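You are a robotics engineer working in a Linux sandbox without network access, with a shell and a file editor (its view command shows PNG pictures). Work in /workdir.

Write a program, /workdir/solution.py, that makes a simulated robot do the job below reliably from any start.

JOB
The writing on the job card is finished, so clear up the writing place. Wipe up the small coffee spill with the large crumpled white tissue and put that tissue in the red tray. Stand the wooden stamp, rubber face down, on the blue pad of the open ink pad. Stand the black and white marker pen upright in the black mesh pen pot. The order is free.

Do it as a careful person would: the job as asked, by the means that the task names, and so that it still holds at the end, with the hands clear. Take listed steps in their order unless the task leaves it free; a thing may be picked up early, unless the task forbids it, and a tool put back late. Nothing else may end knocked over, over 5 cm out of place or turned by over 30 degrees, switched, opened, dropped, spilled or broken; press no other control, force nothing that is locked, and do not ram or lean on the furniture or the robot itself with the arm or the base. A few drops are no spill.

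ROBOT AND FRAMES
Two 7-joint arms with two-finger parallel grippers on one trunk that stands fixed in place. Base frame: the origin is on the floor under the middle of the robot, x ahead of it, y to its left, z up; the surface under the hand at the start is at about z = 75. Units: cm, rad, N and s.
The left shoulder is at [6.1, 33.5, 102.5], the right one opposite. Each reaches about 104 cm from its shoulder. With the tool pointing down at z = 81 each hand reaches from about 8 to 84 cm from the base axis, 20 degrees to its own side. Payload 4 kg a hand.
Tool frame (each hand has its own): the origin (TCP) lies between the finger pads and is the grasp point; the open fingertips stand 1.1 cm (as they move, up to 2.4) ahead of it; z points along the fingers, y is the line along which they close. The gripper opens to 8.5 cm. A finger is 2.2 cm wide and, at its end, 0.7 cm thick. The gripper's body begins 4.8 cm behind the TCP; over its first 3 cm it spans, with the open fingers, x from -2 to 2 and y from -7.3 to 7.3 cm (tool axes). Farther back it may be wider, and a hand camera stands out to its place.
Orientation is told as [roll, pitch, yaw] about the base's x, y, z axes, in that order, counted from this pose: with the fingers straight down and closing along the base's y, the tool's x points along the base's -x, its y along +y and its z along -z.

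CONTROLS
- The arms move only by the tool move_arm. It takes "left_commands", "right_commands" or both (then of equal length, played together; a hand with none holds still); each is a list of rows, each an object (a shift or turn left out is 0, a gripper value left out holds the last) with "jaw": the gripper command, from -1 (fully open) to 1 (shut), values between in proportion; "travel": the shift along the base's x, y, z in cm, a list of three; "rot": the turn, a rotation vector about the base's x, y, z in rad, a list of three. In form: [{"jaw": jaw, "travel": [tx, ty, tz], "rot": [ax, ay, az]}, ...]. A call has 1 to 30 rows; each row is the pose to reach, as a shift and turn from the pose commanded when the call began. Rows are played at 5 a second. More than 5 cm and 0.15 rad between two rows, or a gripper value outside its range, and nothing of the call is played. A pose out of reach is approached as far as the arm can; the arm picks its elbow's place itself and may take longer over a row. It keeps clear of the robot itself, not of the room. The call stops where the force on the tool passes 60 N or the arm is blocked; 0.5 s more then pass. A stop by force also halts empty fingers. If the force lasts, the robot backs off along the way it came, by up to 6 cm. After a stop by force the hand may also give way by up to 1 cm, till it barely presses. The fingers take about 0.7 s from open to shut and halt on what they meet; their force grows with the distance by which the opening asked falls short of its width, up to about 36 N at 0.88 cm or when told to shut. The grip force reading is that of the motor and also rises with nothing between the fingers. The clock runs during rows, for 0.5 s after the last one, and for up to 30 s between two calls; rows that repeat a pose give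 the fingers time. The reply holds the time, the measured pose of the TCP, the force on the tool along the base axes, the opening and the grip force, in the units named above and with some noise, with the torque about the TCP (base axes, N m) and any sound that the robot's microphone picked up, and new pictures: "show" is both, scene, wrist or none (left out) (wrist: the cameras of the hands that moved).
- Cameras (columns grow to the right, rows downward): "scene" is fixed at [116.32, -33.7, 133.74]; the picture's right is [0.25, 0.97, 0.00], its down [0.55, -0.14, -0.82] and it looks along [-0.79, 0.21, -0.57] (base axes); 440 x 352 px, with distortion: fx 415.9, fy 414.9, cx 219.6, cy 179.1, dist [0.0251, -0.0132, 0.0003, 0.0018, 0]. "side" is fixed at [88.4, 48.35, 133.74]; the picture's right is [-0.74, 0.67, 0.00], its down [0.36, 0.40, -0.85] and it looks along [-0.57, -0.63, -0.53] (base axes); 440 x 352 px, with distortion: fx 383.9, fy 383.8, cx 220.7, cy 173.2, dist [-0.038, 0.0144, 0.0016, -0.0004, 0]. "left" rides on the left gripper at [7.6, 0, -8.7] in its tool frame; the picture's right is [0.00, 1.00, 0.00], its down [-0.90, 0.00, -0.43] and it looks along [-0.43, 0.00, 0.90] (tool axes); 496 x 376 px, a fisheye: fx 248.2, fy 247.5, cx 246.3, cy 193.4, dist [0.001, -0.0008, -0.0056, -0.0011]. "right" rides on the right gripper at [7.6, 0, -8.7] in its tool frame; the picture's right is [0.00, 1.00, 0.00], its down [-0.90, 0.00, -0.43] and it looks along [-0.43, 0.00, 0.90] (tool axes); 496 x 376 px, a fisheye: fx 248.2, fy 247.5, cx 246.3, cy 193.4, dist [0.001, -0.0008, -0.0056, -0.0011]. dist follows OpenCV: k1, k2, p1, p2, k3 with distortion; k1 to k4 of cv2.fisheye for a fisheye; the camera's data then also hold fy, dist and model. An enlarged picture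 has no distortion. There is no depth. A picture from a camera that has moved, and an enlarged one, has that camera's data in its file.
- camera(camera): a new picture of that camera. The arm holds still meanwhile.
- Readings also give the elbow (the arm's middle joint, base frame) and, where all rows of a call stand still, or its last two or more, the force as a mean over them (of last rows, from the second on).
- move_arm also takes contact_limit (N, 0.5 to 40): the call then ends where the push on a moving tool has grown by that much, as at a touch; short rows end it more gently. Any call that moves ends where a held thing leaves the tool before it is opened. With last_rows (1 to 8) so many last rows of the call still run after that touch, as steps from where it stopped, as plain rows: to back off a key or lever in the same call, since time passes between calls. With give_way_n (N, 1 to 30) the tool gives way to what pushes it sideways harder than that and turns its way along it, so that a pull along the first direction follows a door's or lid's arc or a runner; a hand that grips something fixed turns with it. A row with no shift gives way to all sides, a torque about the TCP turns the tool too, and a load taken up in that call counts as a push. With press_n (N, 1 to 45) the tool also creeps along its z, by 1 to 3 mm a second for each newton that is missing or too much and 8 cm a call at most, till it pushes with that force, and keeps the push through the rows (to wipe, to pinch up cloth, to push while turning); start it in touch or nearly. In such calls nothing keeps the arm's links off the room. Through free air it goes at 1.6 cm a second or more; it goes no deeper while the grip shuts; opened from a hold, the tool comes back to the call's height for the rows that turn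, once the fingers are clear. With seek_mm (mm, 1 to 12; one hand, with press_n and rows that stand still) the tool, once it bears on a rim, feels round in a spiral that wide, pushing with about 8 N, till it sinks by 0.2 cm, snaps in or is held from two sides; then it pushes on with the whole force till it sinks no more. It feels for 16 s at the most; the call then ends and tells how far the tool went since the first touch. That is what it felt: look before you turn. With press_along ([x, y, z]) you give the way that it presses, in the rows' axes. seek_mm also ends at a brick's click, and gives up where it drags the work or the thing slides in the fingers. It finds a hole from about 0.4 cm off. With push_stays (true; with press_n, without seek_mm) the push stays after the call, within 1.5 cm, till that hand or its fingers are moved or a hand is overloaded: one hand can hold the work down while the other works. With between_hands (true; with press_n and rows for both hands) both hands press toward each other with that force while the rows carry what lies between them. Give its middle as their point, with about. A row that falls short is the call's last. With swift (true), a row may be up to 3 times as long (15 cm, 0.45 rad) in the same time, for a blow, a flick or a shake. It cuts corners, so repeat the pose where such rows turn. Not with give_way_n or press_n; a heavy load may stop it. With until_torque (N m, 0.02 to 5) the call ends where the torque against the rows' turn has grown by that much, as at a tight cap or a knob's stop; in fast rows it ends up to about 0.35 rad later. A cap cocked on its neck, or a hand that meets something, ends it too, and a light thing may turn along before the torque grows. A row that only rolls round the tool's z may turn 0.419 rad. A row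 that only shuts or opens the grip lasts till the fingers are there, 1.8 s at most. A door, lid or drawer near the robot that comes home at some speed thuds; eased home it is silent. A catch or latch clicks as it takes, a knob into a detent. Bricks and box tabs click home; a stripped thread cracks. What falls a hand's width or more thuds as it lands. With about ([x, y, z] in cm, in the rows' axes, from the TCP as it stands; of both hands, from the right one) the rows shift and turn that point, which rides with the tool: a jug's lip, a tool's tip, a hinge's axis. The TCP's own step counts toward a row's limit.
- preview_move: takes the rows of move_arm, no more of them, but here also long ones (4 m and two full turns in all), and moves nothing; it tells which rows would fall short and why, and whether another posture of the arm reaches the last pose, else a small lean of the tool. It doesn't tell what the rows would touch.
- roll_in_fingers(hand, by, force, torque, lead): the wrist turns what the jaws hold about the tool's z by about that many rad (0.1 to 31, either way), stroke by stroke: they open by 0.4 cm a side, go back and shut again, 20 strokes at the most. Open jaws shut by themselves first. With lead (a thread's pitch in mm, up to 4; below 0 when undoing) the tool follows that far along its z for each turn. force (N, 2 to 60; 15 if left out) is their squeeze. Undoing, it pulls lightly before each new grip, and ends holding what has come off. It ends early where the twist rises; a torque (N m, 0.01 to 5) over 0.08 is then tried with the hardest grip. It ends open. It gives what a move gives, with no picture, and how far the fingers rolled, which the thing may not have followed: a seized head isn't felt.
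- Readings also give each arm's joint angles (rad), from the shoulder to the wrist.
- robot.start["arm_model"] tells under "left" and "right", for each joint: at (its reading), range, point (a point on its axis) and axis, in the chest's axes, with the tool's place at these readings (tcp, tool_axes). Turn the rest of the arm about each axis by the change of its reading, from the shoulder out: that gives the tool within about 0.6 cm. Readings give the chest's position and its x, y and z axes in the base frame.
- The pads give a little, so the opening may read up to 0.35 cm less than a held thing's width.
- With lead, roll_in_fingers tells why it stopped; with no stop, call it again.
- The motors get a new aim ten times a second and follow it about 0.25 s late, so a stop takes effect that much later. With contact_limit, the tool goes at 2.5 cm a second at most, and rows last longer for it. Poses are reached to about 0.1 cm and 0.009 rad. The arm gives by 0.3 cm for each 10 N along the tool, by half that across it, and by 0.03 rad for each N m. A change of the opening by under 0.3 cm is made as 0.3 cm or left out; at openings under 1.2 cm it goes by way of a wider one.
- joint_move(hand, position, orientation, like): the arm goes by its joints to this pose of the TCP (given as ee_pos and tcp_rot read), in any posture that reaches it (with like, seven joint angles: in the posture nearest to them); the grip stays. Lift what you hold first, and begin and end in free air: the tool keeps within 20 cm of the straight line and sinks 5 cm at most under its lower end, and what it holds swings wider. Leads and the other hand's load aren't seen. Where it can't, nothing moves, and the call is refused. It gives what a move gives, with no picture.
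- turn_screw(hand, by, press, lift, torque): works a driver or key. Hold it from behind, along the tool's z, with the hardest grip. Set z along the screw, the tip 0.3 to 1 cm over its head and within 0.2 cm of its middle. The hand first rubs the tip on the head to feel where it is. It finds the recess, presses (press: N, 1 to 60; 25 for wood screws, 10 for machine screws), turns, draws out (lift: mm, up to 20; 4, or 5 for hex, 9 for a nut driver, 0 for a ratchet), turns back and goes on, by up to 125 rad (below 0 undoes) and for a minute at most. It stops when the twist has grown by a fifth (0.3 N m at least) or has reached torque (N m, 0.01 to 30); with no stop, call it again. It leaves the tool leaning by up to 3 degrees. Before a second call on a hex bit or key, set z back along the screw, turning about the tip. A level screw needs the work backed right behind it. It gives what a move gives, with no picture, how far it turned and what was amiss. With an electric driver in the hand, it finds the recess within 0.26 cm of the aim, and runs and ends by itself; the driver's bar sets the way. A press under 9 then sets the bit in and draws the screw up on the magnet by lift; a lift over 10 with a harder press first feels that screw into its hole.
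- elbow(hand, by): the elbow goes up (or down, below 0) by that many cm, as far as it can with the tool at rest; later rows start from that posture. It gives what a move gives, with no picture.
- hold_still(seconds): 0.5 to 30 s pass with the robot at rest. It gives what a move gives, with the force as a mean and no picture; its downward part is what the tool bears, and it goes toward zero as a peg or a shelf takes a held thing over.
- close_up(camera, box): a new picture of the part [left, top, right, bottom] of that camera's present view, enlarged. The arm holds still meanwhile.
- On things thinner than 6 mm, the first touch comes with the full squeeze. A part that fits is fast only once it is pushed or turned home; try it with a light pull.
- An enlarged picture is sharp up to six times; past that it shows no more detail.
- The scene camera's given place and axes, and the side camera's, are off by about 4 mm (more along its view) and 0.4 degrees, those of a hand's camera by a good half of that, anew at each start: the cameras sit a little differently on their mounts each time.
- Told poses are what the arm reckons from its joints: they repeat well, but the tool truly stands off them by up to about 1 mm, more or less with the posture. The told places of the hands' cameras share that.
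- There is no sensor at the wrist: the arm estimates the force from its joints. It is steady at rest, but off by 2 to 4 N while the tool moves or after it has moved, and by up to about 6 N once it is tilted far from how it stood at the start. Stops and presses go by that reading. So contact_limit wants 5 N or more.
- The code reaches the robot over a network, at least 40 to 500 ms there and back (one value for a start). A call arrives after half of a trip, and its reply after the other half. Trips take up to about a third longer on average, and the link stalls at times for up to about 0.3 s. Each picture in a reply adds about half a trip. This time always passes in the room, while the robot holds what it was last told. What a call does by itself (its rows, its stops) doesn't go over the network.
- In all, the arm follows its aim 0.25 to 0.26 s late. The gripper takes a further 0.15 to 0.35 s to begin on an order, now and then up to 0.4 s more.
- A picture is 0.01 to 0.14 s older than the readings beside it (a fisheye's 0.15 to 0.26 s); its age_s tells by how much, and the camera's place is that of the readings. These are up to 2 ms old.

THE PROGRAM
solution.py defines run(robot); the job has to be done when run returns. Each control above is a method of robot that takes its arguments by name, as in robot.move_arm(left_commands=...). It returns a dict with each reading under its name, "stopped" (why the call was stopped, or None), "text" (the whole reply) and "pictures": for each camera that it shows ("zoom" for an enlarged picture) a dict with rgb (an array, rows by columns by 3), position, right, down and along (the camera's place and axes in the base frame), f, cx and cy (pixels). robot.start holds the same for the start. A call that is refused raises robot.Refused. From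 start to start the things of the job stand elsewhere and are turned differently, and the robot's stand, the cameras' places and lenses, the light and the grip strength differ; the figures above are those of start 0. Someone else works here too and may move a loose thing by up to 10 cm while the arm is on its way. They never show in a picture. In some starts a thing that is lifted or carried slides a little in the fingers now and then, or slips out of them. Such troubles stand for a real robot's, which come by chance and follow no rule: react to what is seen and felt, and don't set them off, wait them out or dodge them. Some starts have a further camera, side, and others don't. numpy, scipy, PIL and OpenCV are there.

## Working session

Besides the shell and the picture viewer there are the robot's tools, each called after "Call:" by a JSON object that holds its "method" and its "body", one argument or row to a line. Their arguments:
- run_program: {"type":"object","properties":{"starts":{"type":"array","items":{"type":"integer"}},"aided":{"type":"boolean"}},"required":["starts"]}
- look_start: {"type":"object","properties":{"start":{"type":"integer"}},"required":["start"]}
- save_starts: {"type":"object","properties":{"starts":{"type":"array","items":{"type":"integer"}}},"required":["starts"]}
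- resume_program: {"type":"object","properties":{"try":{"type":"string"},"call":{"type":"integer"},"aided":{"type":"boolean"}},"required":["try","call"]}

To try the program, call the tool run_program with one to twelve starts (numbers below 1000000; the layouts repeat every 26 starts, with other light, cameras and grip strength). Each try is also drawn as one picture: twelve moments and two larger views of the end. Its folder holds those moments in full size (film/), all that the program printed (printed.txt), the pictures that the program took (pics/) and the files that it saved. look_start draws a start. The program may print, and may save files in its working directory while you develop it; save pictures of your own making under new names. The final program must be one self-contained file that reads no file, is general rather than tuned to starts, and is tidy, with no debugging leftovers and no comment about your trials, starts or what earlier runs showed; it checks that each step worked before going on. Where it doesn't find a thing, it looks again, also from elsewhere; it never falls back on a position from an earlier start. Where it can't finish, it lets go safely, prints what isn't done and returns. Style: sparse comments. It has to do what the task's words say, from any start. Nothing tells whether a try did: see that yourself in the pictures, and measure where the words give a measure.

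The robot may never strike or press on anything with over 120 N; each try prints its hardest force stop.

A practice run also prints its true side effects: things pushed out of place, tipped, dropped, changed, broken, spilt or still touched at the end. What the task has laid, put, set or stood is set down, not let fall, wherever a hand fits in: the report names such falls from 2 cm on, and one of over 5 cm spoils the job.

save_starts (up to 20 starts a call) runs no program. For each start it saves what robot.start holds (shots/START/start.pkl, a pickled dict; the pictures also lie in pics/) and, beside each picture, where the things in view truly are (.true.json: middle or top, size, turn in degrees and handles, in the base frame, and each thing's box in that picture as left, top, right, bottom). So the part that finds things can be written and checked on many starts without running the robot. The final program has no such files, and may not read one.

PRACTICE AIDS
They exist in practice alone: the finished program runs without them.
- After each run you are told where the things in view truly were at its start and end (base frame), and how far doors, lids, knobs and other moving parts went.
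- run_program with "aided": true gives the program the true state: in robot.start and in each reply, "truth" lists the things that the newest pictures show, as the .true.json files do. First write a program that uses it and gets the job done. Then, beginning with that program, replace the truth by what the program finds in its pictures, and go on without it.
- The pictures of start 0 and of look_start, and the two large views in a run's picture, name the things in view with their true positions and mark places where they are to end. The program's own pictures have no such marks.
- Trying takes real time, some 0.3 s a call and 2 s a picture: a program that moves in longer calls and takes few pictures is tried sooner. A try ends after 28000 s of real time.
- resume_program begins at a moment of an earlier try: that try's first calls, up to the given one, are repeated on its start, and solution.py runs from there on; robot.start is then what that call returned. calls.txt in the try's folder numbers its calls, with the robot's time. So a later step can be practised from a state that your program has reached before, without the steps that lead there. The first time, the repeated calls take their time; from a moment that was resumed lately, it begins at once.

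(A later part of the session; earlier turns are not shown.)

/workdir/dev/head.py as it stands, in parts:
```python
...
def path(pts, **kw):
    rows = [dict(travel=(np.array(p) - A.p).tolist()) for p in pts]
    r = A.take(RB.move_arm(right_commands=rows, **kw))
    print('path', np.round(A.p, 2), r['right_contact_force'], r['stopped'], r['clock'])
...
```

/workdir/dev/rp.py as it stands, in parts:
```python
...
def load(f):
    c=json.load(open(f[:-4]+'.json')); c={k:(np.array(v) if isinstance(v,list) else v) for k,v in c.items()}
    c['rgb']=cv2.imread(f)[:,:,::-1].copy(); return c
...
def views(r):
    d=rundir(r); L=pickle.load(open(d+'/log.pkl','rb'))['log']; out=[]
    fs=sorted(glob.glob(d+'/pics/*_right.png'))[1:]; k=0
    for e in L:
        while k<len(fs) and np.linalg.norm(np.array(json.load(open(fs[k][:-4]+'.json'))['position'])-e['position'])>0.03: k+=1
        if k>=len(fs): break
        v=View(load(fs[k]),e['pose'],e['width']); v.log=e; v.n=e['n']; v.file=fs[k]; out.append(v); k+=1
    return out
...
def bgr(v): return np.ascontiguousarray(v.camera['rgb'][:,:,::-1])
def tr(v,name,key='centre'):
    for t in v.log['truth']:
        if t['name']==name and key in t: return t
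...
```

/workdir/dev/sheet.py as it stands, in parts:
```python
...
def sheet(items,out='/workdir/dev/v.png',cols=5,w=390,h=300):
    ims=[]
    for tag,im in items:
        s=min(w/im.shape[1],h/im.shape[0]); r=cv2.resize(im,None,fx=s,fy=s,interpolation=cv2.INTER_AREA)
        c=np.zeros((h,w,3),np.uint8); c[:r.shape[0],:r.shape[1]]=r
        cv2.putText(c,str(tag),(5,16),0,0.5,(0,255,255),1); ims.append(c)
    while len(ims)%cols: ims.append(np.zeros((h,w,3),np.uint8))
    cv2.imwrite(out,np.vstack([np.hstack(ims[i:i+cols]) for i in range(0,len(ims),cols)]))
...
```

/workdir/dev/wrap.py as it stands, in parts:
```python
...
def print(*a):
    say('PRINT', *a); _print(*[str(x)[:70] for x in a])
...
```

```bash
cd /workdir/dev; tail -8 ../runs/014_start3/moves.txt | awk '{print $1,$2,$3,$4,$5,$6,$7,$8,$9,"F",$20,$21,$22,$23,$24}'; cat sheet.py; python3 - <<'E'
from rp import *
d='/workdir/runs/014_start3/'
ims=[cv2.imread(d+'film/11_323s.png'),cv2.imread(d+'pics/018_right.png'),cv2.imread(d+'pics/054_right.png'),cv2.imread(d+'pics/133_right.png')]
print([i.shape for i in ims])
im=cv2.imread(d+'film.png'); print(im.shape)
E
```

```text
99 301.8 26 [53.17, -41.0, 84.69] [0.021, -0.253, 2.936] F [-0.1, 1.0, -1.8] 0.21 23.4
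101 307.9 26 [61.09, -35.57, 84.68] [0.023, -0.253, 1.374] F [-0.5, 0.9, -0.5] 0.21 23.3
102 309.2 2 [61.1, -35.58, 84.7] [0.023, -0.253, 1.374] F [-0.4, 0.9, -0.6] 0.21 23.7
103 310.3 3 [61.11, -35.6, 89.75] [0.023, -0.253, 1.374] F [-0.3, 2.1, -1.1] 0.21 23.9
104 315.2 21 [60.52, 2.82, 84.07] [0.016, 0.0, 2.948] F [0.2, 2.5, -1.3] 0.21 24.0
105 318.4 13 [60.51, 2.8, 77.61] [0.016, 0.002, 2.948] F [0.3, 0.8, -0.3] 0.21 23.7
106 321.0 5 [60.56, 2.85, 77.58] [0.019, -0.007, 2.946] F [0.0, 1.8, -2.2] 6.05 0.1
107 322.7 6 [60.61, 2.81, 84.64] [0.017, -0.007, 2.946] F [0.7, 1.0, -1.7] 6.05 0.0
import pickle,cv2,numpy as np,sys
def sheet(items,out='/workdir/dev/v.png',cols=5,w=390,h=300):
    ims=[]
    for tag,im in items:
        s=min(w/im.shape[1],h/im.shape[0]); r=cv2.resize(im,None,fx=s,fy=s,interpolation=cv2.INTER_AREA)
        c=np.zeros((h,w,3),np.uint8); c[:r.shape[0],:r.shape[1]]=r
        cv2.putText(c,str(tag),(5,16),0,0.5,(0,255,255),1); ims.append(c)
    while len(ims)%cols: ims.append(np.zeros((h,w,3),np.uint8))
    cv2.imwrite(out,np.vstack([np.hstack(ims[i:i+cols]) for i in range(0,len(ims),cols)]))
if __name__=='__main__':
    P=pickle.load(open(sys.argv[1],'rb'))
    sheet([(t,np.ascontiguousarray(p['rgb'][:,:,::-1])) for t,p in P])
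[(400, 640, 3), (376, 496, 3), (376, 496, 3), (376, 496, 3)]
(1000, 1280, 3)
```

View /workdir/runs/014_start3/film.png

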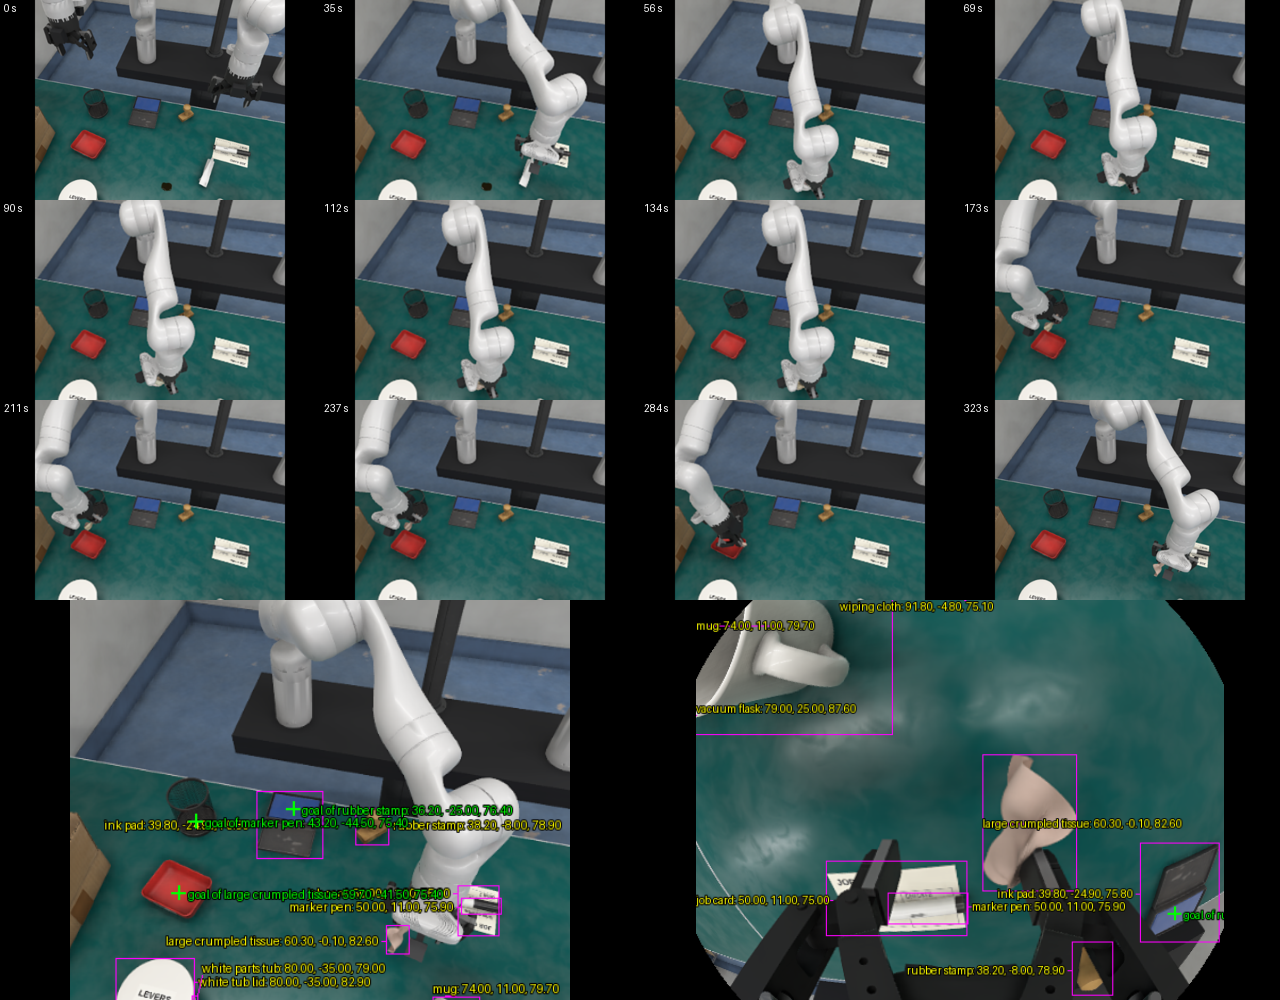

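```bash
cd /workdir/dev; python3 - <<'E'
from rp import *
V=views('14_3')
items=[(v.n,bgr(v)[90:330,120:380]) for v in V if v.n in (8,9,14,19,20,25,37,43,47,104)]
sheet(items,cols=5,w=390,h=360)
for v in V:
    t=tr(v,'large crumpled tissue')
    if t and v.n<50: print(v.n,v.pose[:3].round(1),{k:t[k] for k in t if k not in('name','box','boxes')})
E
```

```text
4 [ 42. -40. 114.] {'centre': [60.1, 3.1, 76.3], 'corners': [[54.9, 2.8, 75.0], [65.1, 0.7, 76.5], [65.8, 3.2, 76.3], [55.4, 5.4, 75.0]], 'top_z': 77.8, 'own_corners': [[65.7, 2.7, 77.1], [62.2, 1.9, 75.4], [55.2, 4.5, 75.0], [54.9, 4.5, 77.1]], 'lies_open': 0.29}
5 [ 56. -14. 112.] {'centre': [60.1, 3.1, 76.3], 'corners': [[54.9, 2.8, 75.0], [65.1, 0.7, 76.5], [65.8, 3.2, 76.3], [55.4, 5.4, 75.0]], 'top_z': 77.8, 'own_corners': [[65.7, 2.7, 77.1], [62.2, 1.9, 75.4], [55.2, 4.5, 75.0], [54.9, 4.5, 77.1]], 'lies_open': 0.29}
6 [ 38.   4. 114.] {'centre': [60.1, 3.1, 76.3], 'corners': [[54.9, 2.8, 75.0], [65.1, 0.7, 76.5], [65.8, 3.2, 76.3], [55.4, 5.4, 75.0]], 'top_z': 77.8, 'own_corners': [[65.7, 2.7, 77.1], [62.2, 1.9, 75.4], [55.2, 4.5, 75.0], [54.9, 4.5, 77.1]], 'lies_open': 0.29}
8 [60.4  3.3 89.1] {'centre': [60.1, 3.1, 76.3], 'corners': [[54.9, 2.8, 75.0], [65.1, 0.7, 76.5], [65.8, 3.2, 76.3], [55.4, 5.4, 75.0]], 'top_z': 77.8, 'own_corners': [[65.7, 2.7, 77.1], [62.2, 1.9, 75.4], [55.2, 4.5, 75.0], [54.9, 4.5, 77.1]], 'lies_open': 0.29}
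9 [60.3  2.9 82.6] {'centre': [60.1, 3.1, 76.3], 'corners': [[54.9, 2.8, 75.0], [65.1, 0.7, 76.5], [65.8, 3.2, 76.3], [55.4, 5.4, 75.0]], 'top_z': 77.8, 'own_corners': [[65.7, 2.7, 77.1], [62.2, 1.9, 75.4], [55.2, 4.5, 75.0], [54.9, 4.5, 77.1]], 'lies_open': 0.29}
14 [68.2 -9.7 81.2] {'centre': [67.9, -9.3, 79.9], 'corners': [[65.4, -5.1, 78.3], [67.5, -14.1, 80.3], [70.0, -14.3, 80.4], [68.0, -4.2, 80.5]], 'top_z': 81.8, 'own_corners': [[70.0, -14.3, 80.4], [66.4, -11.8, 79.8], [66.9, -4.8, 77.4], [68.0, -4.2, 80.5]], 'lies_open': 0.2}
19 [ 61.2 -13.7  89. ] {'centre': [60.9, -14.0, 87.5], 'corners': [[58.6, -12.5, 87.0], [61.4, -18.0, 88.8], [63.3, -18.0, 88.2], [60.6, -11.4, 87.0]], 'top_z': 89.6, 'own_corners': [[63.3, -18.0, 88.2], [61.9, -15.6, 86.4], [59.9, -13.2, 86.6], [58.8, -12.1, 86.3]], 'lies_open': 0.15}
20 [68.  -9.2 81.2] {'centre': [67.8, -9.6, 79.7], 'corners': [[65.4, -8.0, 79.2], [68.2, -13.5, 81.0], [70.2, -13.5, 80.4], [67.4, -6.9, 79.2]], 'top_z': 81.8, 'own_corners': [[70.2, -13.5, 80.4], [68.7, -11.1, 78.6], [66.8, -8.8, 78.8], [65.6, -7.6, 78.5]], 'lies_open': 0.14}
25 [ 61.2 -13.6  89. ] {'centre': [60.9, -13.9, 87.5], 'corners': [[59.2, -11.8, 87.7], [61.4, -18.0, 88.8], [63.3, -18.0, 88.2], [60.1, -11.4, 86.7]], 'top_z': 89.6, 'own_corners': [[63.3, -18.0, 88.2], [61.3, -15.7, 86.7], [59.9, -13.1, 86.6], [59.2, -11.9, 86.6]], 'lies_open': 0.13}
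26 [68.2 -9.7 81.2] {'centre': [67.9, -9.9, 79.7], 'corners': [[66.1, -7.8, 79.9], [68.3, -14.0, 81.0], [70.3, -14.0, 80.3], [67.1, -7.4, 78.9]], 'top_z': 81.8, 'own_corners': [[70.3, -14.0, 80.3], [68.2, -11.7, 78.9], [66.8, -9.1, 78.8], [66.1, -7.9, 78.8]], 'lies_open': 0.13}
32 [68.2 -9.6 81.2] {'centre': [68.0, -9.7, 79.7], 'corners': [[66.7, -7.3, 79.2], [68.3, -13.9, 81.2], [70.3, -13.9, 80.5], [67.5, -6.8, 78.6]], 'top_z': 82.0, 'own_corners': [[70.3, -13.9, 80.5], [68.0, -11.2, 78.9], [67.2, -7.4, 78.0], [67.5, -6.8, 78.6]], 'lies_open': 0.13}
37 [ 61.2 -13.6  89. ] {'centre': [61.0, -13.8, 87.5], 'corners': [[59.4, -11.5, 87.6], [61.3, -17.8, 89.0], [63.3, -17.9, 88.3], [60.3, -11.2, 87.4]], 'top_z': 89.7, 'own_corners': [[63.3, -17.9, 88.3], [61.2, -15.0, 86.7], [59.6, -13.0, 85.9], [60.1, -11.6, 86.5]], 'lies_open': 0.13}
38 [68.2 -9.6 81.2] {'centre': [67.9, -9.9, 79.8], 'corners': [[66.4, -7.5, 79.8], [68.3, -13.9, 81.2], [70.2, -13.9, 80.5], [67.2, -7.2, 79.6]], 'top_z': 82.0, 'own_corners': [[70.2, -13.9, 80.5], [68.1, -11.0, 78.9], [66.5, -9.1, 78.1], [67.0, -7.6, 78.7]], 'lies_open': 0.12}
43 [ 61.3 -13.7  89. ] {'centre': [61.0, -14.0, 87.5], 'corners': [[59.5, -11.6, 87.5], [61.3, -18.0, 88.9], [63.3, -18.1, 88.3], [60.4, -11.3, 87.3]], 'top_z': 89.7, 'own_corners': [[63.3, -18.1, 88.3], [61.2, -15.1, 86.6], [59.5, -13.0, 85.9], [60.1, -11.7, 86.5]], 'lies_open': 0.13}
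45 [ 61.3 -35.1  84.6] {'centre': [61.0, -34.8, 83.1], 'corners': [[58.7, -38.5, 84.4], [59.9, -39.5, 82.9], [62.4, -32.7, 83.5], [61.3, -32.3, 83.1]], 'top_z': 84.9, 'own_corners': [[59.9, -39.5, 82.9], [60.5, -35.5, 82.1], [60.6, -33.0, 82.0], [62.0, -32.5, 82.6]], 'lies_open': 0.13}
47 [ 53.2 -40.4  84.6] {'centre': [52.8, -40.6, 83.1], 'corners': [[50.3, -40.3, 83.1], [56.6, -43.0, 83.5], [57.6, -41.2, 82.8], [50.7, -39.2, 83.6]], 'top_z': 84.9, 'own_corners': [[57.6, -41.2, 82.8], [53.6, -41.3, 82.1], [50.8, -40.9, 82.1], [50.5, -39.5, 82.7]], 'lies_open': 0.13}
49 [ 61.1 -35.5  84.6] {'centre': [60.8, -35.1, 83.2], 'corners': [[58.4, -38.6, 83.6], [59.7, -39.7, 82.8], [62.2, -33.1, 83.5], [61.1, -32.6, 83.1]], 'top_z': 84.9, 'own_corners': [[59.7, -39.7, 82.8], [60.3, -35.9, 82.1], [60.5, -33.3, 82.0], [61.7, -32.9, 82.6]], 'lies_open': 0.12}
```

View /workdir/dev/v.png

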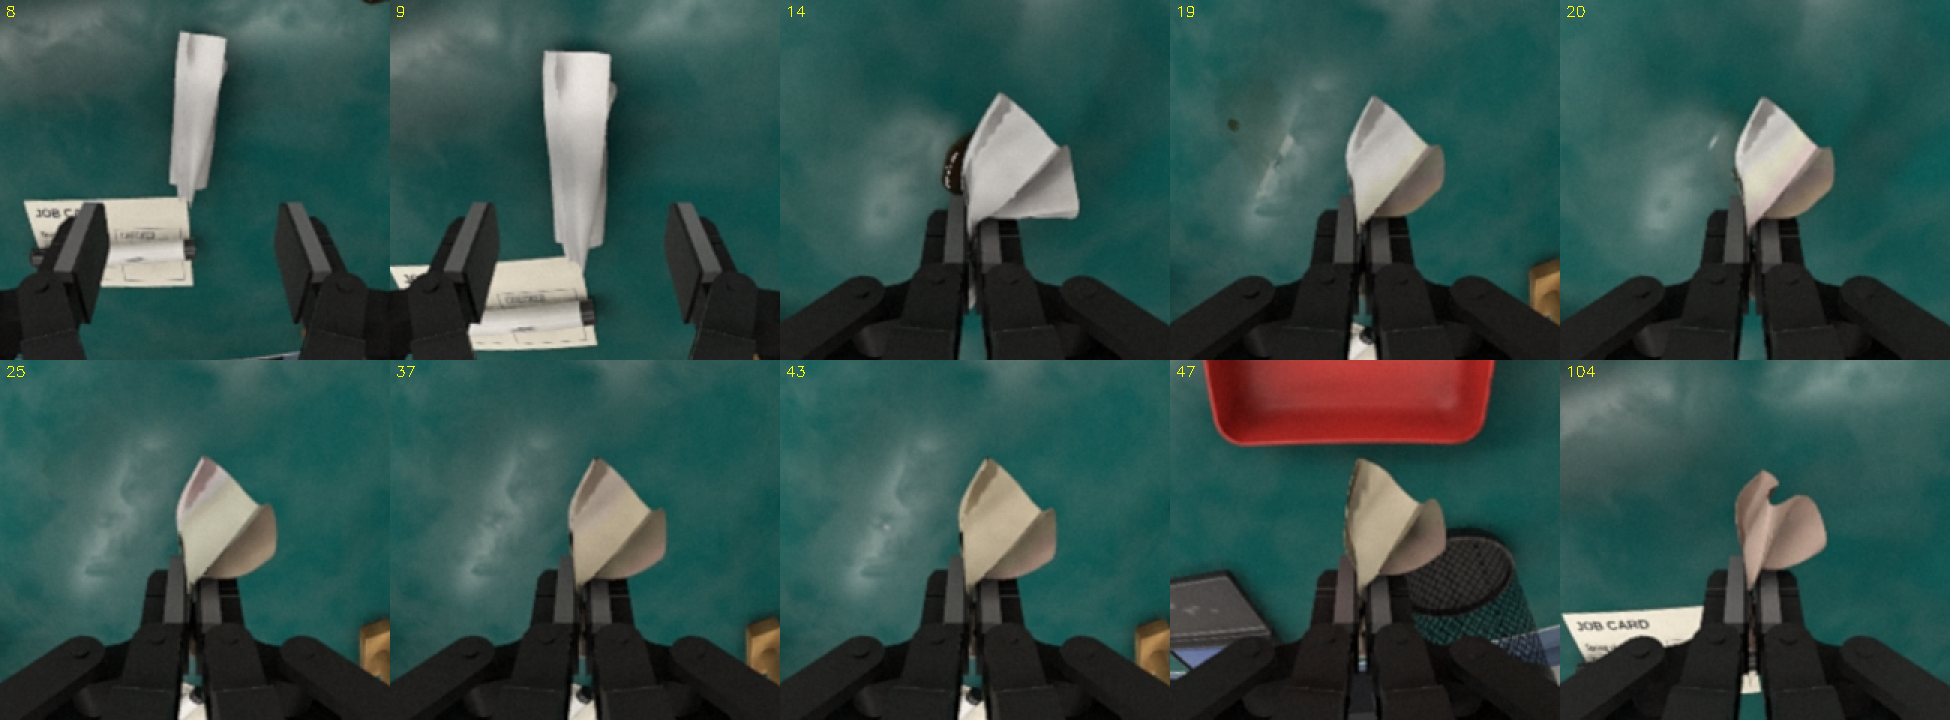

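```bash
cd /workdir/dev; cat > exp_base.py <<'E'
import numpy as np, cv2, json
from scipy.spatial.transform import Rotation
DOWN=np.diag([-1.,1,-1])
def heading(a): return np.array([np.cos(a),np.sin(a),0.])
UP=np.array([0,0,1.])
def log(*a):
    with open('log.txt','a') as f: print(*a,file=f)
class R:
    def __init__(s,robot):
        s.r=robot; s.rep=robot.start; s.p=np.array(s.rep['right_ee_pos']); s.yaw=s.rep['right_tcp_rot'][2]; s.pitch=0; s.scene=None; s.k=0
    def rows(s,pts,w=None,yaws=None):
        rows=[]
        for i,p in enumerate(pts):
            r={'travel':(np.array(p)-s.p).tolist()}
            if yaws is not None: r['rot']=[0,0,float(yaws[i]-s.yaw)]
            if w is not None: r['jaw']=float(np.clip(1-(w[i] if np.ndim(w) else w)/4.25,-1,1))
            rows.append(r)
        return rows
    def play(s,pts,w=None,yaws=None,tag='',**kw):
        s.rep=s.r.move_arm(right_commands=s.rows(pts,w,yaws),**kw)
        if s.rep['stopped'] or 'press_n' in kw: s.p=np.array(s.rep['right_ee_pos']); s.yaw=s.rep['right_tcp_rot'][2]
        else:
            s.p=np.array(pts[-1],float)
            if yaws is not None: s.yaw=yaws[-1]
        log(tag,s.rep['clock'],s.rep['right_ee_pos'],s.rep['right_contact_force'],s.rep['right_gripper_width'],s.rep['right_gripper_force'],(s.rep['stopped'] or '')[:50])
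    def go(s,p,stride=3,w=None,yaw=None,**kw):
        p=np.array(p,float); yaw=s.yaw if yaw is None else yaw
        n=int(max(1,np.ceil(np.linalg.norm(p-s.p)/stride),np.ceil(abs(yaw-s.yaw)/0.13)))
        s.play([s.p+(p-s.p)*(k+1)/n for k in range(n)],w,[s.yaw+(yaw-s.yaw)*(k+1)/n for k in range(n)],**kw)
    def grip(s,w,n=4,**kw): s.play([s.p]*n,w,**kw)
    def zoom(s,tag,cam='scene',at=None,rad=9):
        c=json.load(open(f'{RUN}/pics/000_{cam}.json'))
        q=(s.p-2*UP if at is None else np.array(at))-np.array(c['position']); z=q@np.array(c['along'])
        u=c['cx']+c['f']*(q@np.array(c['right']))/z; v=c['cy']+c['f']*(q@np.array(c['down']))/z; r=c['f']*rad/z
        u=np.clip(u,r,440-r); v=np.clip(v,r*.8,352-r*.8)
        rep=s.r.close_up(camera=cam,box=[int(u-r),int(v-r*.8),int(u+r),int(v+r*.8)])
        s.save(tag,rep['pictures']['zoom']['rgb']); s.truth(rep)
    def wrist(s,tag):
        rep=s.r.camera(camera='right'); s.save(tag,rep['pictures']['right']['rgb'][40:330,90:410]); s.truth(rep); return rep
    def save(s,tag,rgb):
        s.k+=1; cv2.imwrite(f'e{s.k:02d}_{tag}.png',np.ascontiguousarray(rgb[:,:,::-1]))
    def truth(s,rep):
        for t in rep.get('truth',[]):
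            if 'tissue' in t['name'] and 'large' in t['name']: log('   T',t['centre'],'top',t['top_z'],'own z',[c[2] for c in t['own_corners']],'open',t['lies_open'])
E
cat > mkexp.sh <<'E'
#!/bin/bash
# mkexp.sh run-folder file
cd /workdir/dev
python3 - "$1" "$2" <<'P'
import sys,json,glob
cams={c:json.load(open(f'/workdir/runs/{sys.argv[1]}/pics/000_{c}.json')) for c in('scene','side') if glob.glob(f'/workdir/runs/{sys.argv[1]}/pics/000_{c}.json')}
b=open('exp_base.py').read().replace("json.load(open(f'{RUN}/pics/000_{cam}.json'))","CAMS[cam]")
open('/workdir/solution.py','w').write(b+f'\nCAMS={cams!r}\n'+open(sys.argv[2]).read())
P
E
cat > es.sh <<'E'
#!/bin/bash
cd /workdir/dev; d=$(ls -d /workdir/runs/* | tail -1); echo $d; cat $d/log.txt | cut -c1-130
python3 - $d ${1:-5} <<'P'
import sys,glob,cv2
from sheet import sheet
sheet([(f.split('/')[-1][1:-4],cv2.imread(f)) for f in sorted(glob.glob(sys.argv[1]+'/e[0-9]*.png'))],cols=int(sys.argv[2]),w=330,h=280)
P
E
chmod +x mkexp.sh es.sh
cat > e1.py <<'E'
def run(robot):
    a=R(robot)
    a.zoom('before','scene',[60.1,3.1,77]); 
    a.go([60.5,2.85,78.1],1.5)
    a.grip(0,tag='shut')
    a.zoom('shut')
    a.go(a.p+4*UP,1.5)
    a.zoom('lifted'); a.zoom('lifted','side'); a.wrist('lifted')
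    a.go(a.p-3.8*UP,1.5)
    a.grip(4,tag='open')
    a.zoom('open'); a.wrist('open')
    a.go(a.p+5*UP,1.5)
    a.zoom('risen',at=[60.1,3.1,78]); a.wrist('risen')
E
./mkexp.sh 014_start3 e1.py
```

```text
(no output)
```

Call:
{"method": "resume_program", "body": {
  "try": "014_start3",
  "call": 10,
  "aided": true
}}

```text
start 3: the program ran to its end; ended at 47 s after 15 calls; force stops 0; side effects: used tissue was laid on the spill, not wiped over it; picture: runs/015_start3/film.png
truly, at the start (base frame, cm): large crumpled tissue middle [60.1, 3.1, 76.3], its own corners [[65.7, 2.7, 77.1], [62.2, 1.9, 75.4], [55.2, 4.5, 75.0], [54.9, 4.5, 77.1]], 29% lying open; reject tray top [59.7, -41.5, 75.4], turned 77.0 degrees; rubber stamp middle [38.2, -8.0, 78.9], turned -43.0 degrees; ink pad top [36.2, -25.0, 76.4], turned -88.0 degrees; marker pen middle [50.0, 11.0, 75.9], turned 90.0 degrees; pen pot top [43.2, -44.5, 75.4], turned -154.0 degrees; job card middle [50.0, 11.0, 75.0], turned -94.0 degrees; pen pot middle [43.2, -44.5, 79.9], turned -154.0 degrees; packing carton right flap middle [67.3, -56.4, 86.3], turned to 5.0 degrees (shut -90.0, open 60.0); red reject tray middle [59.7, -41.5, 76.4], turned 77.0 degrees; packing carton back flap middle [57.5, -70.6, 86.8], turned to 4.0 degrees (shut -90.0, open 60.0); mug middle [74.0, 11.0, 79.7], turned -130.0 degrees; ink pad middle [39.8, -24.9, 75.8], turned -88.0 degrees; flask cup middle [79.0, 25.0, 98.2], turned 90.0 degrees; vacuum flask middle [79.0, 25.0, 87.6], turned 90.0 degrees; white tub lid middle [80.0, -35.0, 82.9], turned 90.0 degrees
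truly, at the end (base frame, cm): large crumpled tissue middle [60.7, 4.7, 75.7], its own corners [[66.0, 3.6, 75.1], [64.0, 2.9, 77.1], [55.4, 4.9, 75.9], [55.7, 7.0, 75.3]], 30% lying open; reject tray top [59.7, -41.5, 75.4], turned 77.0 degrees; rubber stamp middle [38.2, -8.0, 78.9], turned -43.0 degrees; ink pad top [36.2, -25.0, 76.4], turned -88.0 degrees; marker pen middle [50.0, 11.0, 75.9], turned 90.0 degrees; pen pot top [43.2, -44.5, 75.4], turned -154.0 degrees; job card middle [50.0, 11.0, 75.0], turned -94.0 degrees; mug middle [74.0, 11.0, 79.7], turned -130.0 degrees; vacuum flask middle [79.0, 25.0, 87.6], turned 90.0 degrees; flask cup middle [79.0, 25.0, 98.2], turned 90.0 degrees; wiping cloth middle [91.8, -4.8, 75.1], its own corners [[104.3, -14.6, 75.1], [101.8, 7.0, 75.1], [80.0, 4.6, 75.1], [82.4, -17.0, 75.1]], 100% lying open; ink pad middle [39.8, -24.9, 75.8], turned -88.0 degrees; clear clip base middle [64.6, 43.1, 75.7], turned 179.0 degrees; white tub lid middle [80.0, -35.0, 82.9], turned 90.0 degrees; clear clip base middle [67.6, 44.2, 75.7], turned -53.0 degrees; white parts tub middle [80.0, -35.0, 79.0], turned 90.0 degrees
truly, parts that move: packing carton right flap turns from -90 (shut) to 60 (open) degrees: 5 at the start, 5 to 5 on the way, 5 at the end; packing carton back flap turns from -90 (shut) to 60 (open) degrees: 4 at the start, 4 to 4 on the way, 4 at the end
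```

```bash
/workdir/dev/es.sh
```

```text
/workdir/runs/015_start3
   T [60.1, 3.1, 76.3] top 77.8 own z [77.1, 75.4, 75.0, 77.1] open 0.29
 38.6 [60.38, 2.87, 78.06] [0.8, 3.1, -0.5] 6.01 0.0 
shut 40.8 [60.39, 2.86, 78.09] [0.7, 3.1, -0.5] 0.21 23.9 
   T [60.1, 2.7, 76.7] top 79.0 own z [77.4, 76.3, 75.0, 77.3] open 0.17
 42.0 [60.37, 2.88, 82.09] [0.2, 1.2, -2.0] 0.21 23.9 
   T [60.1, 2.7, 80.7] top 83.1 own z [81.4, 80.3, 78.5, 81.4] open 0.17
   T [60.1, 2.7, 80.7] top 83.1 own z [81.4, 80.3, 78.5, 81.4] open 0.17
   T [60.1, 2.7, 80.7] top 83.1 own z [81.4, 80.3, 78.4, 81.4] open 0.17
 43.5 [60.43, 2.91, 78.27] [-0.4, 1.1, -1.1] 0.21 23.6 
open 45.4 [60.41, 2.92, 78.25] [-0.4, 1.0, -1.1] 4.03 0.0 
   T [60.5, 3.6, 76.2] top 78.0 own z [75.4, 76.1, 75.4, 77.1] open 0.27
   T [60.5, 3.6, 76.2] top 78.0 own z [75.4, 76.1, 75.4, 77.1] open 0.27
 47.0 [60.39, 2.91, 83.35] [0.9, 2.5, -2.8] 4.03 0.1 
   T [60.7, 4.7, 75.7] top 77.6 own z [75.1, 77.1, 75.9, 75.3] open 0.3
   T [60.7, 4.7, 75.7] top 77.6 own z [75.1, 77.1, 75.9, 75.3] open 0.3
```

View /workdir/dev/v.png

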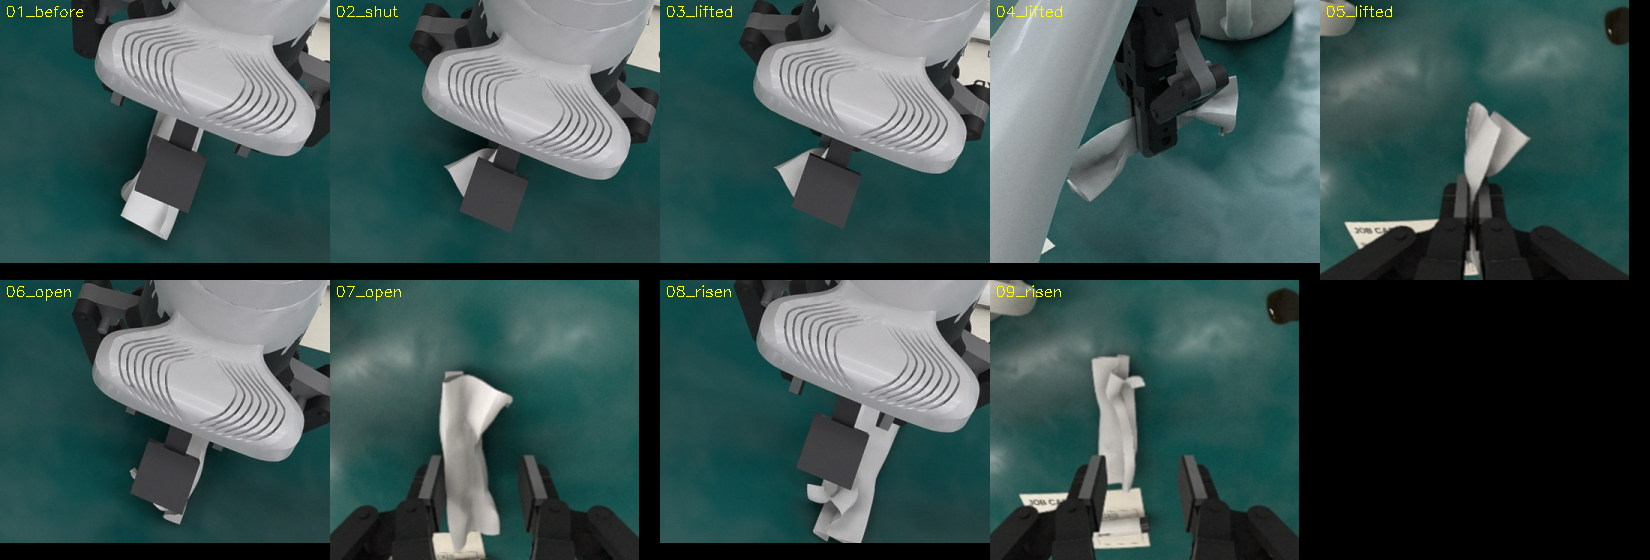

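```bash
cd /workdir/dev; cat > e2.py <<'E'
def run(robot):
    a=R(robot)
    a.go([60.5,2.85,78.1],1.5)
    a.grip(0,tag='shut')
    a.go(a.p+3*UP,1.5)
    S=np.array([68.1,-9.9,0]); yaw=2.094
    a.go(S+81*UP,3,yaw=yaw)
    al,ac=heading(yaw),heading(yaw+np.pi/2)
    ph=np.linspace(0,2*np.pi,31)[1:,None]
    for k,z in enumerate((77.9,77.9)):
        a.go(S+z*UP,1.0)
        pat=(3*np.sin(3*ph)*al+1.2*np.sin(ph)*ac) if k==0 else 2*np.sin(ph/2)**0.3*(np.cos(3*ph)*al+np.sin(3*ph)*ac)
        a.play(list(S+z*UP+pat),tag='rub')
        a.play([S+80*UP,S+83*UP-3*ac,S+86*UP-6*ac,S+86*UP-6*ac]); a.wrist('rub%d'%k)
        if k==0: a.go(S+81*UP,3)
    T=np.array([59.7,-41.5,0])
    a.go(T+86*UP,4,yaw=1.344)
    a.go(T+78.5*UP,1.5)
    a.wrist('in'); 
    a.grip(4,tag='open')
    a.wrist('open')
    a.go(a.p+6*UP,1.2)
    a.zoom('risen',at=T+78*UP); a.wrist('risen')
E
./mkexp.sh 014_start3 e2.py
```

```text
(no output)
```

Call:
{"method": "resume_program", "body": {
  "try": "014_start3",
  "call": 10,
  "aided": true
}}

```text
start 3: the program ran to its end; ended at 74 s after 21 calls; force stops 0; side effects: used tissue is still touched; picture: runs/016_start3/film.png
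truly, at the start (base frame, cm): large crumpled tissue middle [60.1, 3.1, 76.3], its own corners [[65.7, 2.7, 77.1], [62.2, 1.9, 75.4], [55.2, 4.5, 75.0], [54.9, 4.5, 77.1]], 29% lying open; reject tray top [59.7, -41.5, 75.4], turned 77.0 degrees; rubber stamp middle [38.2, -8.0, 78.9], turned -43.0 degrees; ink pad top [36.2, -25.0, 76.4], turned -88.0 degrees; marker pen middle [50.0, 11.0, 75.9], turned 90.0 degrees; pen pot top [43.2, -44.5, 75.4], turned -154.0 degrees; job card middle [50.0, 11.0, 75.0], turned -94.0 degrees; pen pot middle [43.2, -44.5, 79.9], turned -154.0 degrees; packing carton right flap middle [67.3, -56.4, 86.3], turned to 5.0 degrees (shut -90.0, open 60.0); red reject tray middle [59.7, -41.5, 76.4], turned 77.0 degrees; packing carton back flap middle [57.5, -70.6, 86.8], turned to 4.0 degrees (shut -90.0, open 60.0); mug middle [74.0, 11.0, 79.7], turned -130.0 degrees; ink pad middle [39.8, -24.9, 75.8], turned -88.0 degrees; flask cup middle [79.0, 25.0, 98.2], turned 90.0 degrees; vacuum flask middle [79.0, 25.0, 87.6], turned 90.0 degrees; white tub lid middle [80.0, -35.0, 82.9], turned 90.0 degrees
truly, at the end (base frame, cm): large crumpled tissue middle [58.5, -41.0, 80.8], its own corners [[61.1, -44.1, 77.9], [58.8, -40.8, 78.5], [57.7, -40.0, 81.2], [57.4, -38.5, 82.2]], 11% lying open; reject tray top [59.7, -41.5, 75.4], turned 77.0 degrees; rubber stamp middle [38.2, -8.0, 78.9], turned -43.0 degrees; ink pad top [36.2, -25.0, 76.4], turned -88.0 degrees; marker pen middle [50.0, 11.0, 75.9], turned 90.0 degrees; pen pot top [43.2, -44.5, 75.4], turned -154.0 degrees; red reject tray middle [59.7, -41.5, 76.4], turned 77.0 degrees; packing carton right flap middle [67.3, -56.4, 86.3], turned to 5.0 degrees (shut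 -90.0, open 60.0); pen pot middle [43.2, -44.5, 79.9], turned -154.0 degrees; white tub lid middle [80.0, -35.0, 82.9], turned 90.0 degrees; white parts tub middle [80.0, -35.0, 79.0], turned 90.0 degrees; ink pad middle [39.8, -24.9, 75.8], turned -88.0 degrees; packing carton back flap middle [57.5, -70.6, 86.8], turned to 4.0 degrees (shut -90.0, open 60.0); packing carton middle [68.0, -70.0, 78.1], turned 93.0 degrees; clear clip base middle [64.0, 55.1, 75.6], turned 78.0 degrees; clear clip base middle [64.2, 45.9, 75.6], turned -3.0 degrees
truly, parts that move: packing carton right flap turns from -90 (shut) to 60 (open) degrees: 5 at the start, 5 to 5 on the way, 5 at the end; packing carton back flap turns from -90 (shut) to 60 (open) degrees: 4 at the start, 4 to 4 on the way, 4 at the end
```

```bash
/workdir/dev/es.sh 3
```

```text
/workdir/runs/016_start3
 38.5 [60.38, 2.87, 78.03] [0.9, 3.0, 0.0] 6.01 0.0 
shut 40.7 [60.39, 2.89, 78.11] [0.0, 2.0, -0.3] 0.21 23.6 
 41.6 [60.41, 2.9, 81.07] [0.0, 2.1, -2.3] 0.21 24.2 
 43.6 [67.96, -9.81, 80.98] [-0.3, 2.3, 0.2] 0.21 23.8 
 45.0 [68.0, -9.85, 77.93] [-0.2, 1.7, -0.3] 0.21 23.8 
rub 51.5 [68.03, -9.9, 77.94] [-0.6, 1.1, -0.7] 0.21 23.8 
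 53.7 [73.12, -6.87, 85.99] [0.4, 2.4, -1.5] 0.21 23.9 
   T [73.5, -7.0, 84.1] top 86.1 own z [85.2, 83.2, 82.7, 83.3] open 0.15
 55.5 [67.91, -9.87, 80.97] [0.4, 2.3, -0.6] 0.21 23.8 
 56.9 [68.01, -9.81, 77.89] [-0.6, 3.0, -1.1] 0.21 23.8 
rub 63.5 [67.96, -9.79, 77.9] [0.7, 2.3, 0.3] 0.21 23.6 
 65.6 [73.13, -6.83, 85.99] [-0.6, 1.7, -1.2] 0.21 23.8 
   T [73.2, -7.2, 84.1] top 86.1 own z [85.3, 83.0, 82.8, 83.1] open 0.14
 68.7 [59.56, -41.47, 86.03] [-1.0, 2.0, -0.4] 0.21 23.7 
 70.3 [59.58, -41.46, 78.47] [0.2, 2.0, 0.0] 0.21 24.0 
   T [59.3, -41.8, 76.6] top 78.5 own z [77.7, 75.5, 75.6, 75.6] open 0.14
open 72.3 [59.58, -41.46, 78.51] [-0.9, 2.3, -0.2] 3.99 0.0 
   T [59.1, -41.6, 76.4] top 78.3 own z [76.7, 75.4, 75.4, 75.9] open 0.16
 74.0 [59.58, -41.44, 84.51] [-0.3, 2.2, -0.9] 3.99 0.1 
   T [58.6, -41.0, 80.8] top 83.9 own z [77.9, 78.5, 81.2, 82.2] open 0.12
   T [58.5, -41.0, 80.8] top 83.9 own z [78.1, 78.5, 81.2, 82.2] open 0.12
```

View /workdir/dev/v.png

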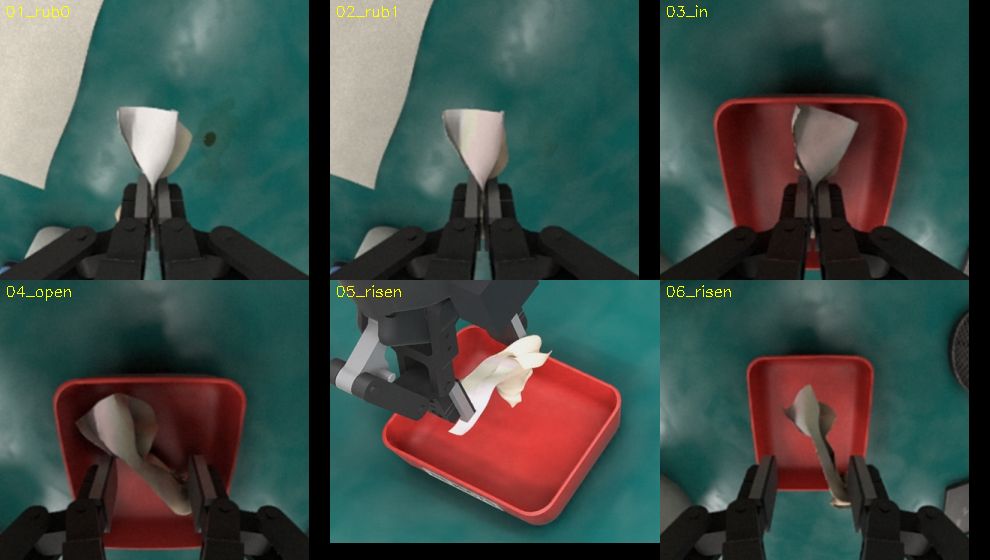

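```bash
cd /workdir/runs/016_start3; python3 - <<'E'
import cv2,glob,sys
sys.path.insert(0,'/workdir/dev')
from sheet import sheet
a=cv2.imread('e05_risen.png'); print(a.shape)
b=cv2.imread('e04_open.png')[130:290,90:260]; c=cv2.imread('e06_risen.png')[130:290,90:260]
g=lambda x:(255*(x/255.)**0.6).astype('uint8')
sheet([('z',a),('o',g(cv2.resize(b,None,fx=3,fy=3,interpolation=cv2.INTER_CUBIC))),('r',g(cv2.resize(c,None,fx=3,fy=3,interpolation=cv2.INTER_CUBIC)))],cols=3,w=560,h=480)
E
```

```text
(351, 440, 3)
```

View /workdir/dev/v.png

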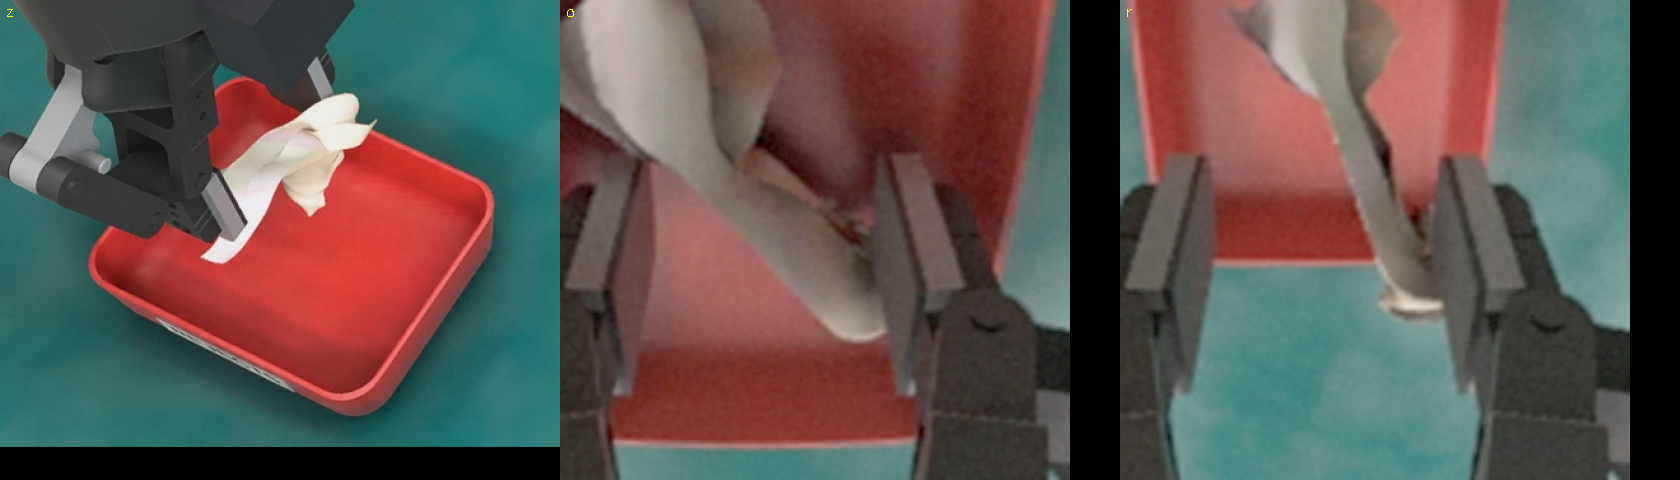

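```bash
cd /workdir/dev; python3 - <<'E'
s=open('exp_base.py').read()
s=s.replace("""log('   T',t['centre'],'top',t['top_z'],'own z',[c[2] for c in t['own_corners']],'open',t['lies_open'])""",
"""
                T=(Rotation.from_euler('z',s.yaw).as_matrix()@DOWN); f=lambda c:'(%.1f %.1f %.1f)'%tuple((np.array(c)-s.p)@T)
                log('   T',t['centre'],'tool',f(t['centre']),'own',*[f(c) for c in t['own_corners']],t['lies_open'])""")
open('exp_base.py','w').write(s)
E
cat > e3.py <<'E'
def run(robot):
    a=R(robot)
    a.go([60.5,2.85,78.1],1.5)
    a.grip(0,tag='shut')
    a.go(a.p+3*UP,1.5)
    S=np.array([68.1,-9.9,0]); yaw=2.094
    a.go(S+81*UP,3,yaw=yaw); a.wrist('held')
    al,ac=heading(yaw),heading(yaw+np.pi/2)
    ph=np.linspace(0,2*np.pi,31)[1:,None]
    for k,z in enumerate((77.9,77.9)):
        a.go(S+z*UP,1.0)
        pat=2.5*np.sin(3*ph)*ac
        a.play(list(S+z*UP+pat),tag='rub')
        a.play([S+80*UP,S+83*UP-3*ac,S+86*UP-6*ac,S+86*UP-6*ac]); a.wrist('rub%d'%k)
        if k==0: a.go(S+81*UP,3)
    T=S+np.array([-8,-8,0])
    a.go(T+81*UP,4)
    a.go(T+78.1*UP,1.5)
    a.grip(4,tag='open')
    a.wrist('open')
    a.go(a.p+6*UP,1.2)
    a.wrist('risen')
E
./mkexp.sh 014_start3 e3.py
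```

```text
(no output)
```

Call:
{"method": "resume_program", "body": {
  "try": "014_start3",
  "call": 10,
  "aided": true
}}

```text
start 3: the program ran to its end; ended at 73 s after 20 calls; force stops 0; side effects: none; picture: runs/017_start3/film.png
truly, at the start (base frame, cm): large crumpled tissue middle [60.1, 3.1, 76.3], its own corners [[65.7, 2.7, 77.1], [62.2, 1.9, 75.4], [55.2, 4.5, 75.0], [54.9, 4.5, 77.1]], 29% lying open; reject tray top [59.7, -41.5, 75.4], turned 77.0 degrees; rubber stamp middle [38.2, -8.0, 78.9], turned -43.0 degrees; ink pad top [36.2, -25.0, 76.4], turned -88.0 degrees; marker pen middle [50.0, 11.0, 75.9], turned 90.0 degrees; pen pot top [43.2, -44.5, 75.4], turned -154.0 degrees; job card middle [50.0, 11.0, 75.0], turned -94.0 degrees; pen pot middle [43.2, -44.5, 79.9], turned -154.0 degrees; packing carton right flap middle [67.3, -56.4, 86.3], turned to 5.0 degrees (shut -90.0, open 60.0); red reject tray middle [59.7, -41.5, 76.4], turned 77.0 degrees; packing carton back flap middle [57.5, -70.6, 86.8], turned to 4.0 degrees (shut -90.0, open 60.0); mug middle [74.0, 11.0, 79.7], turned -130.0 degrees; ink pad middle [39.8, -24.9, 75.8], turned -88.0 degrees; flask cup middle [79.0, 25.0, 98.2], turned 90.0 degrees; vacuum flask middle [79.0, 25.0, 87.6], turned 90.0 degrees; white tub lid middle [80.0, -35.0, 82.9], turned 90.0 degrees
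truly, at the end (base frame, cm): large crumpled tissue middle [60.6, -18.2, 75.9], its own corners [[62.9, -22.6, 75.9], [59.9, -20.6, 75.6], [58.8, -16.3, 75.0], [61.9, -15.0, 75.3]], 20% lying open; reject tray top [59.7, -41.5, 75.4], turned 77.0 degrees; rubber stamp middle [38.2, -8.0, 78.9], turned -43.0 degrees; ink pad top [36.2, -25.0, 76.4], turned -88.0 degrees; marker pen middle [50.0, 11.0, 75.9], turned 90.0 degrees; pen pot top [43.2, -44.5, 75.4], turned -154.0 degrees; ink pad middle [39.8, -24.9, 75.8], turned -88.0 degrees; red reject tray middle [59.7, -41.5, 76.4], turned 77.0 degrees; white tub lid middle [80.0, -35.0, 82.9], turned 90.0 degrees; white parts tub middle [80.0, -35.0, 79.0], turned 90.0 degrees; job card middle [50.0, 11.0, 75.0], turned -94.0 degrees; pen pot middle [43.2, -44.5, 79.9], turned -154.0 degrees; mug middle [74.0, 11.0, 79.7], turned -130.0 degrees; wiping cloth middle [91.8, -4.8, 75.1], its own corners [[104.3, -14.6, 75.1], [101.8, 7.0, 75.1], [80.0, 4.6, 75.1], [82.4, -17.0, 75.1]], 100% lying open; packing carton right flap middle [67.3, -56.4, 86.3], turned to 5.0 degrees (shut -90.0, open 60.0); clear clip base middle [64.0, 55.1, 75.6], turned 78.0 degrees
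truly, parts that move: packing carton right flap turns from -90 (shut) to 60 (open) degrees: 5 at the start, 5 to 5 on the way, 5 at the end; packing carton back flap turns from -90 (shut) to 60 (open) degrees: 4 at the start, 4 to 4 on the way, 4 at the end
```

```bash
/workdir/dev/es.sh 5 | grep -v '^ [0-9]'
```

```text
/workdir/runs/017_start3
shut 40.7 [60.39, 2.89, 78.11] [0.0, 2.0, -0.3] 0.21 23.6 
   T [68.1, -9.5, 79.1] tool (-0.3 -0.2 1.9) own (4.7 -1.6 0.7) (2.3 1.2 3.1) (-4.9 -0.1 4.5) (-5.2 -1.8 1.1) 0.21
rub 51.9 [67.97, -9.83, 77.87] [-1.1, 2.5, -1.1] 0.21 23.6 
   T [73.3, -7.1, 84.1] tool (0.2 0.1 1.9) own (4.7 -1.4 0.8) (2.3 1.3 2.4) (-2.7 0.5 3.4) (-2.7 -1.2 3.0) 0.16
rub 63.7 [67.96, -9.9, 77.96] [0.5, 2.2, -1.4] 0.21 23.7 
   T [73.4, -7.1, 84.0] tool (0.2 0.0 2.0) own (4.6 -1.4 0.8) (2.4 1.1 2.7) (-2.1 0.3 3.5) (-2.3 -1.3 3.1) 0.14
open 71.2 [59.95, -17.86, 78.08] [-1.0, 1.7, -0.2] 3.99 0.1 
   T [60.5, -18.0, 76.0] tool (0.3 -0.3 2.1) own (4.7 -1.4 2.2) (2.3 1.3 2.3) (-2.0 0.3 3.1) (-2.3 -2.5 3.1) 0.19
   T [60.6, -18.2, 75.9] tool (0.5 -0.3 8.2) own (5.5 -0.1 8.2) (2.2 1.5 8.5) (-2.0 0.3 9.1) (-1.7 -2.9 8.8) 0.21
```

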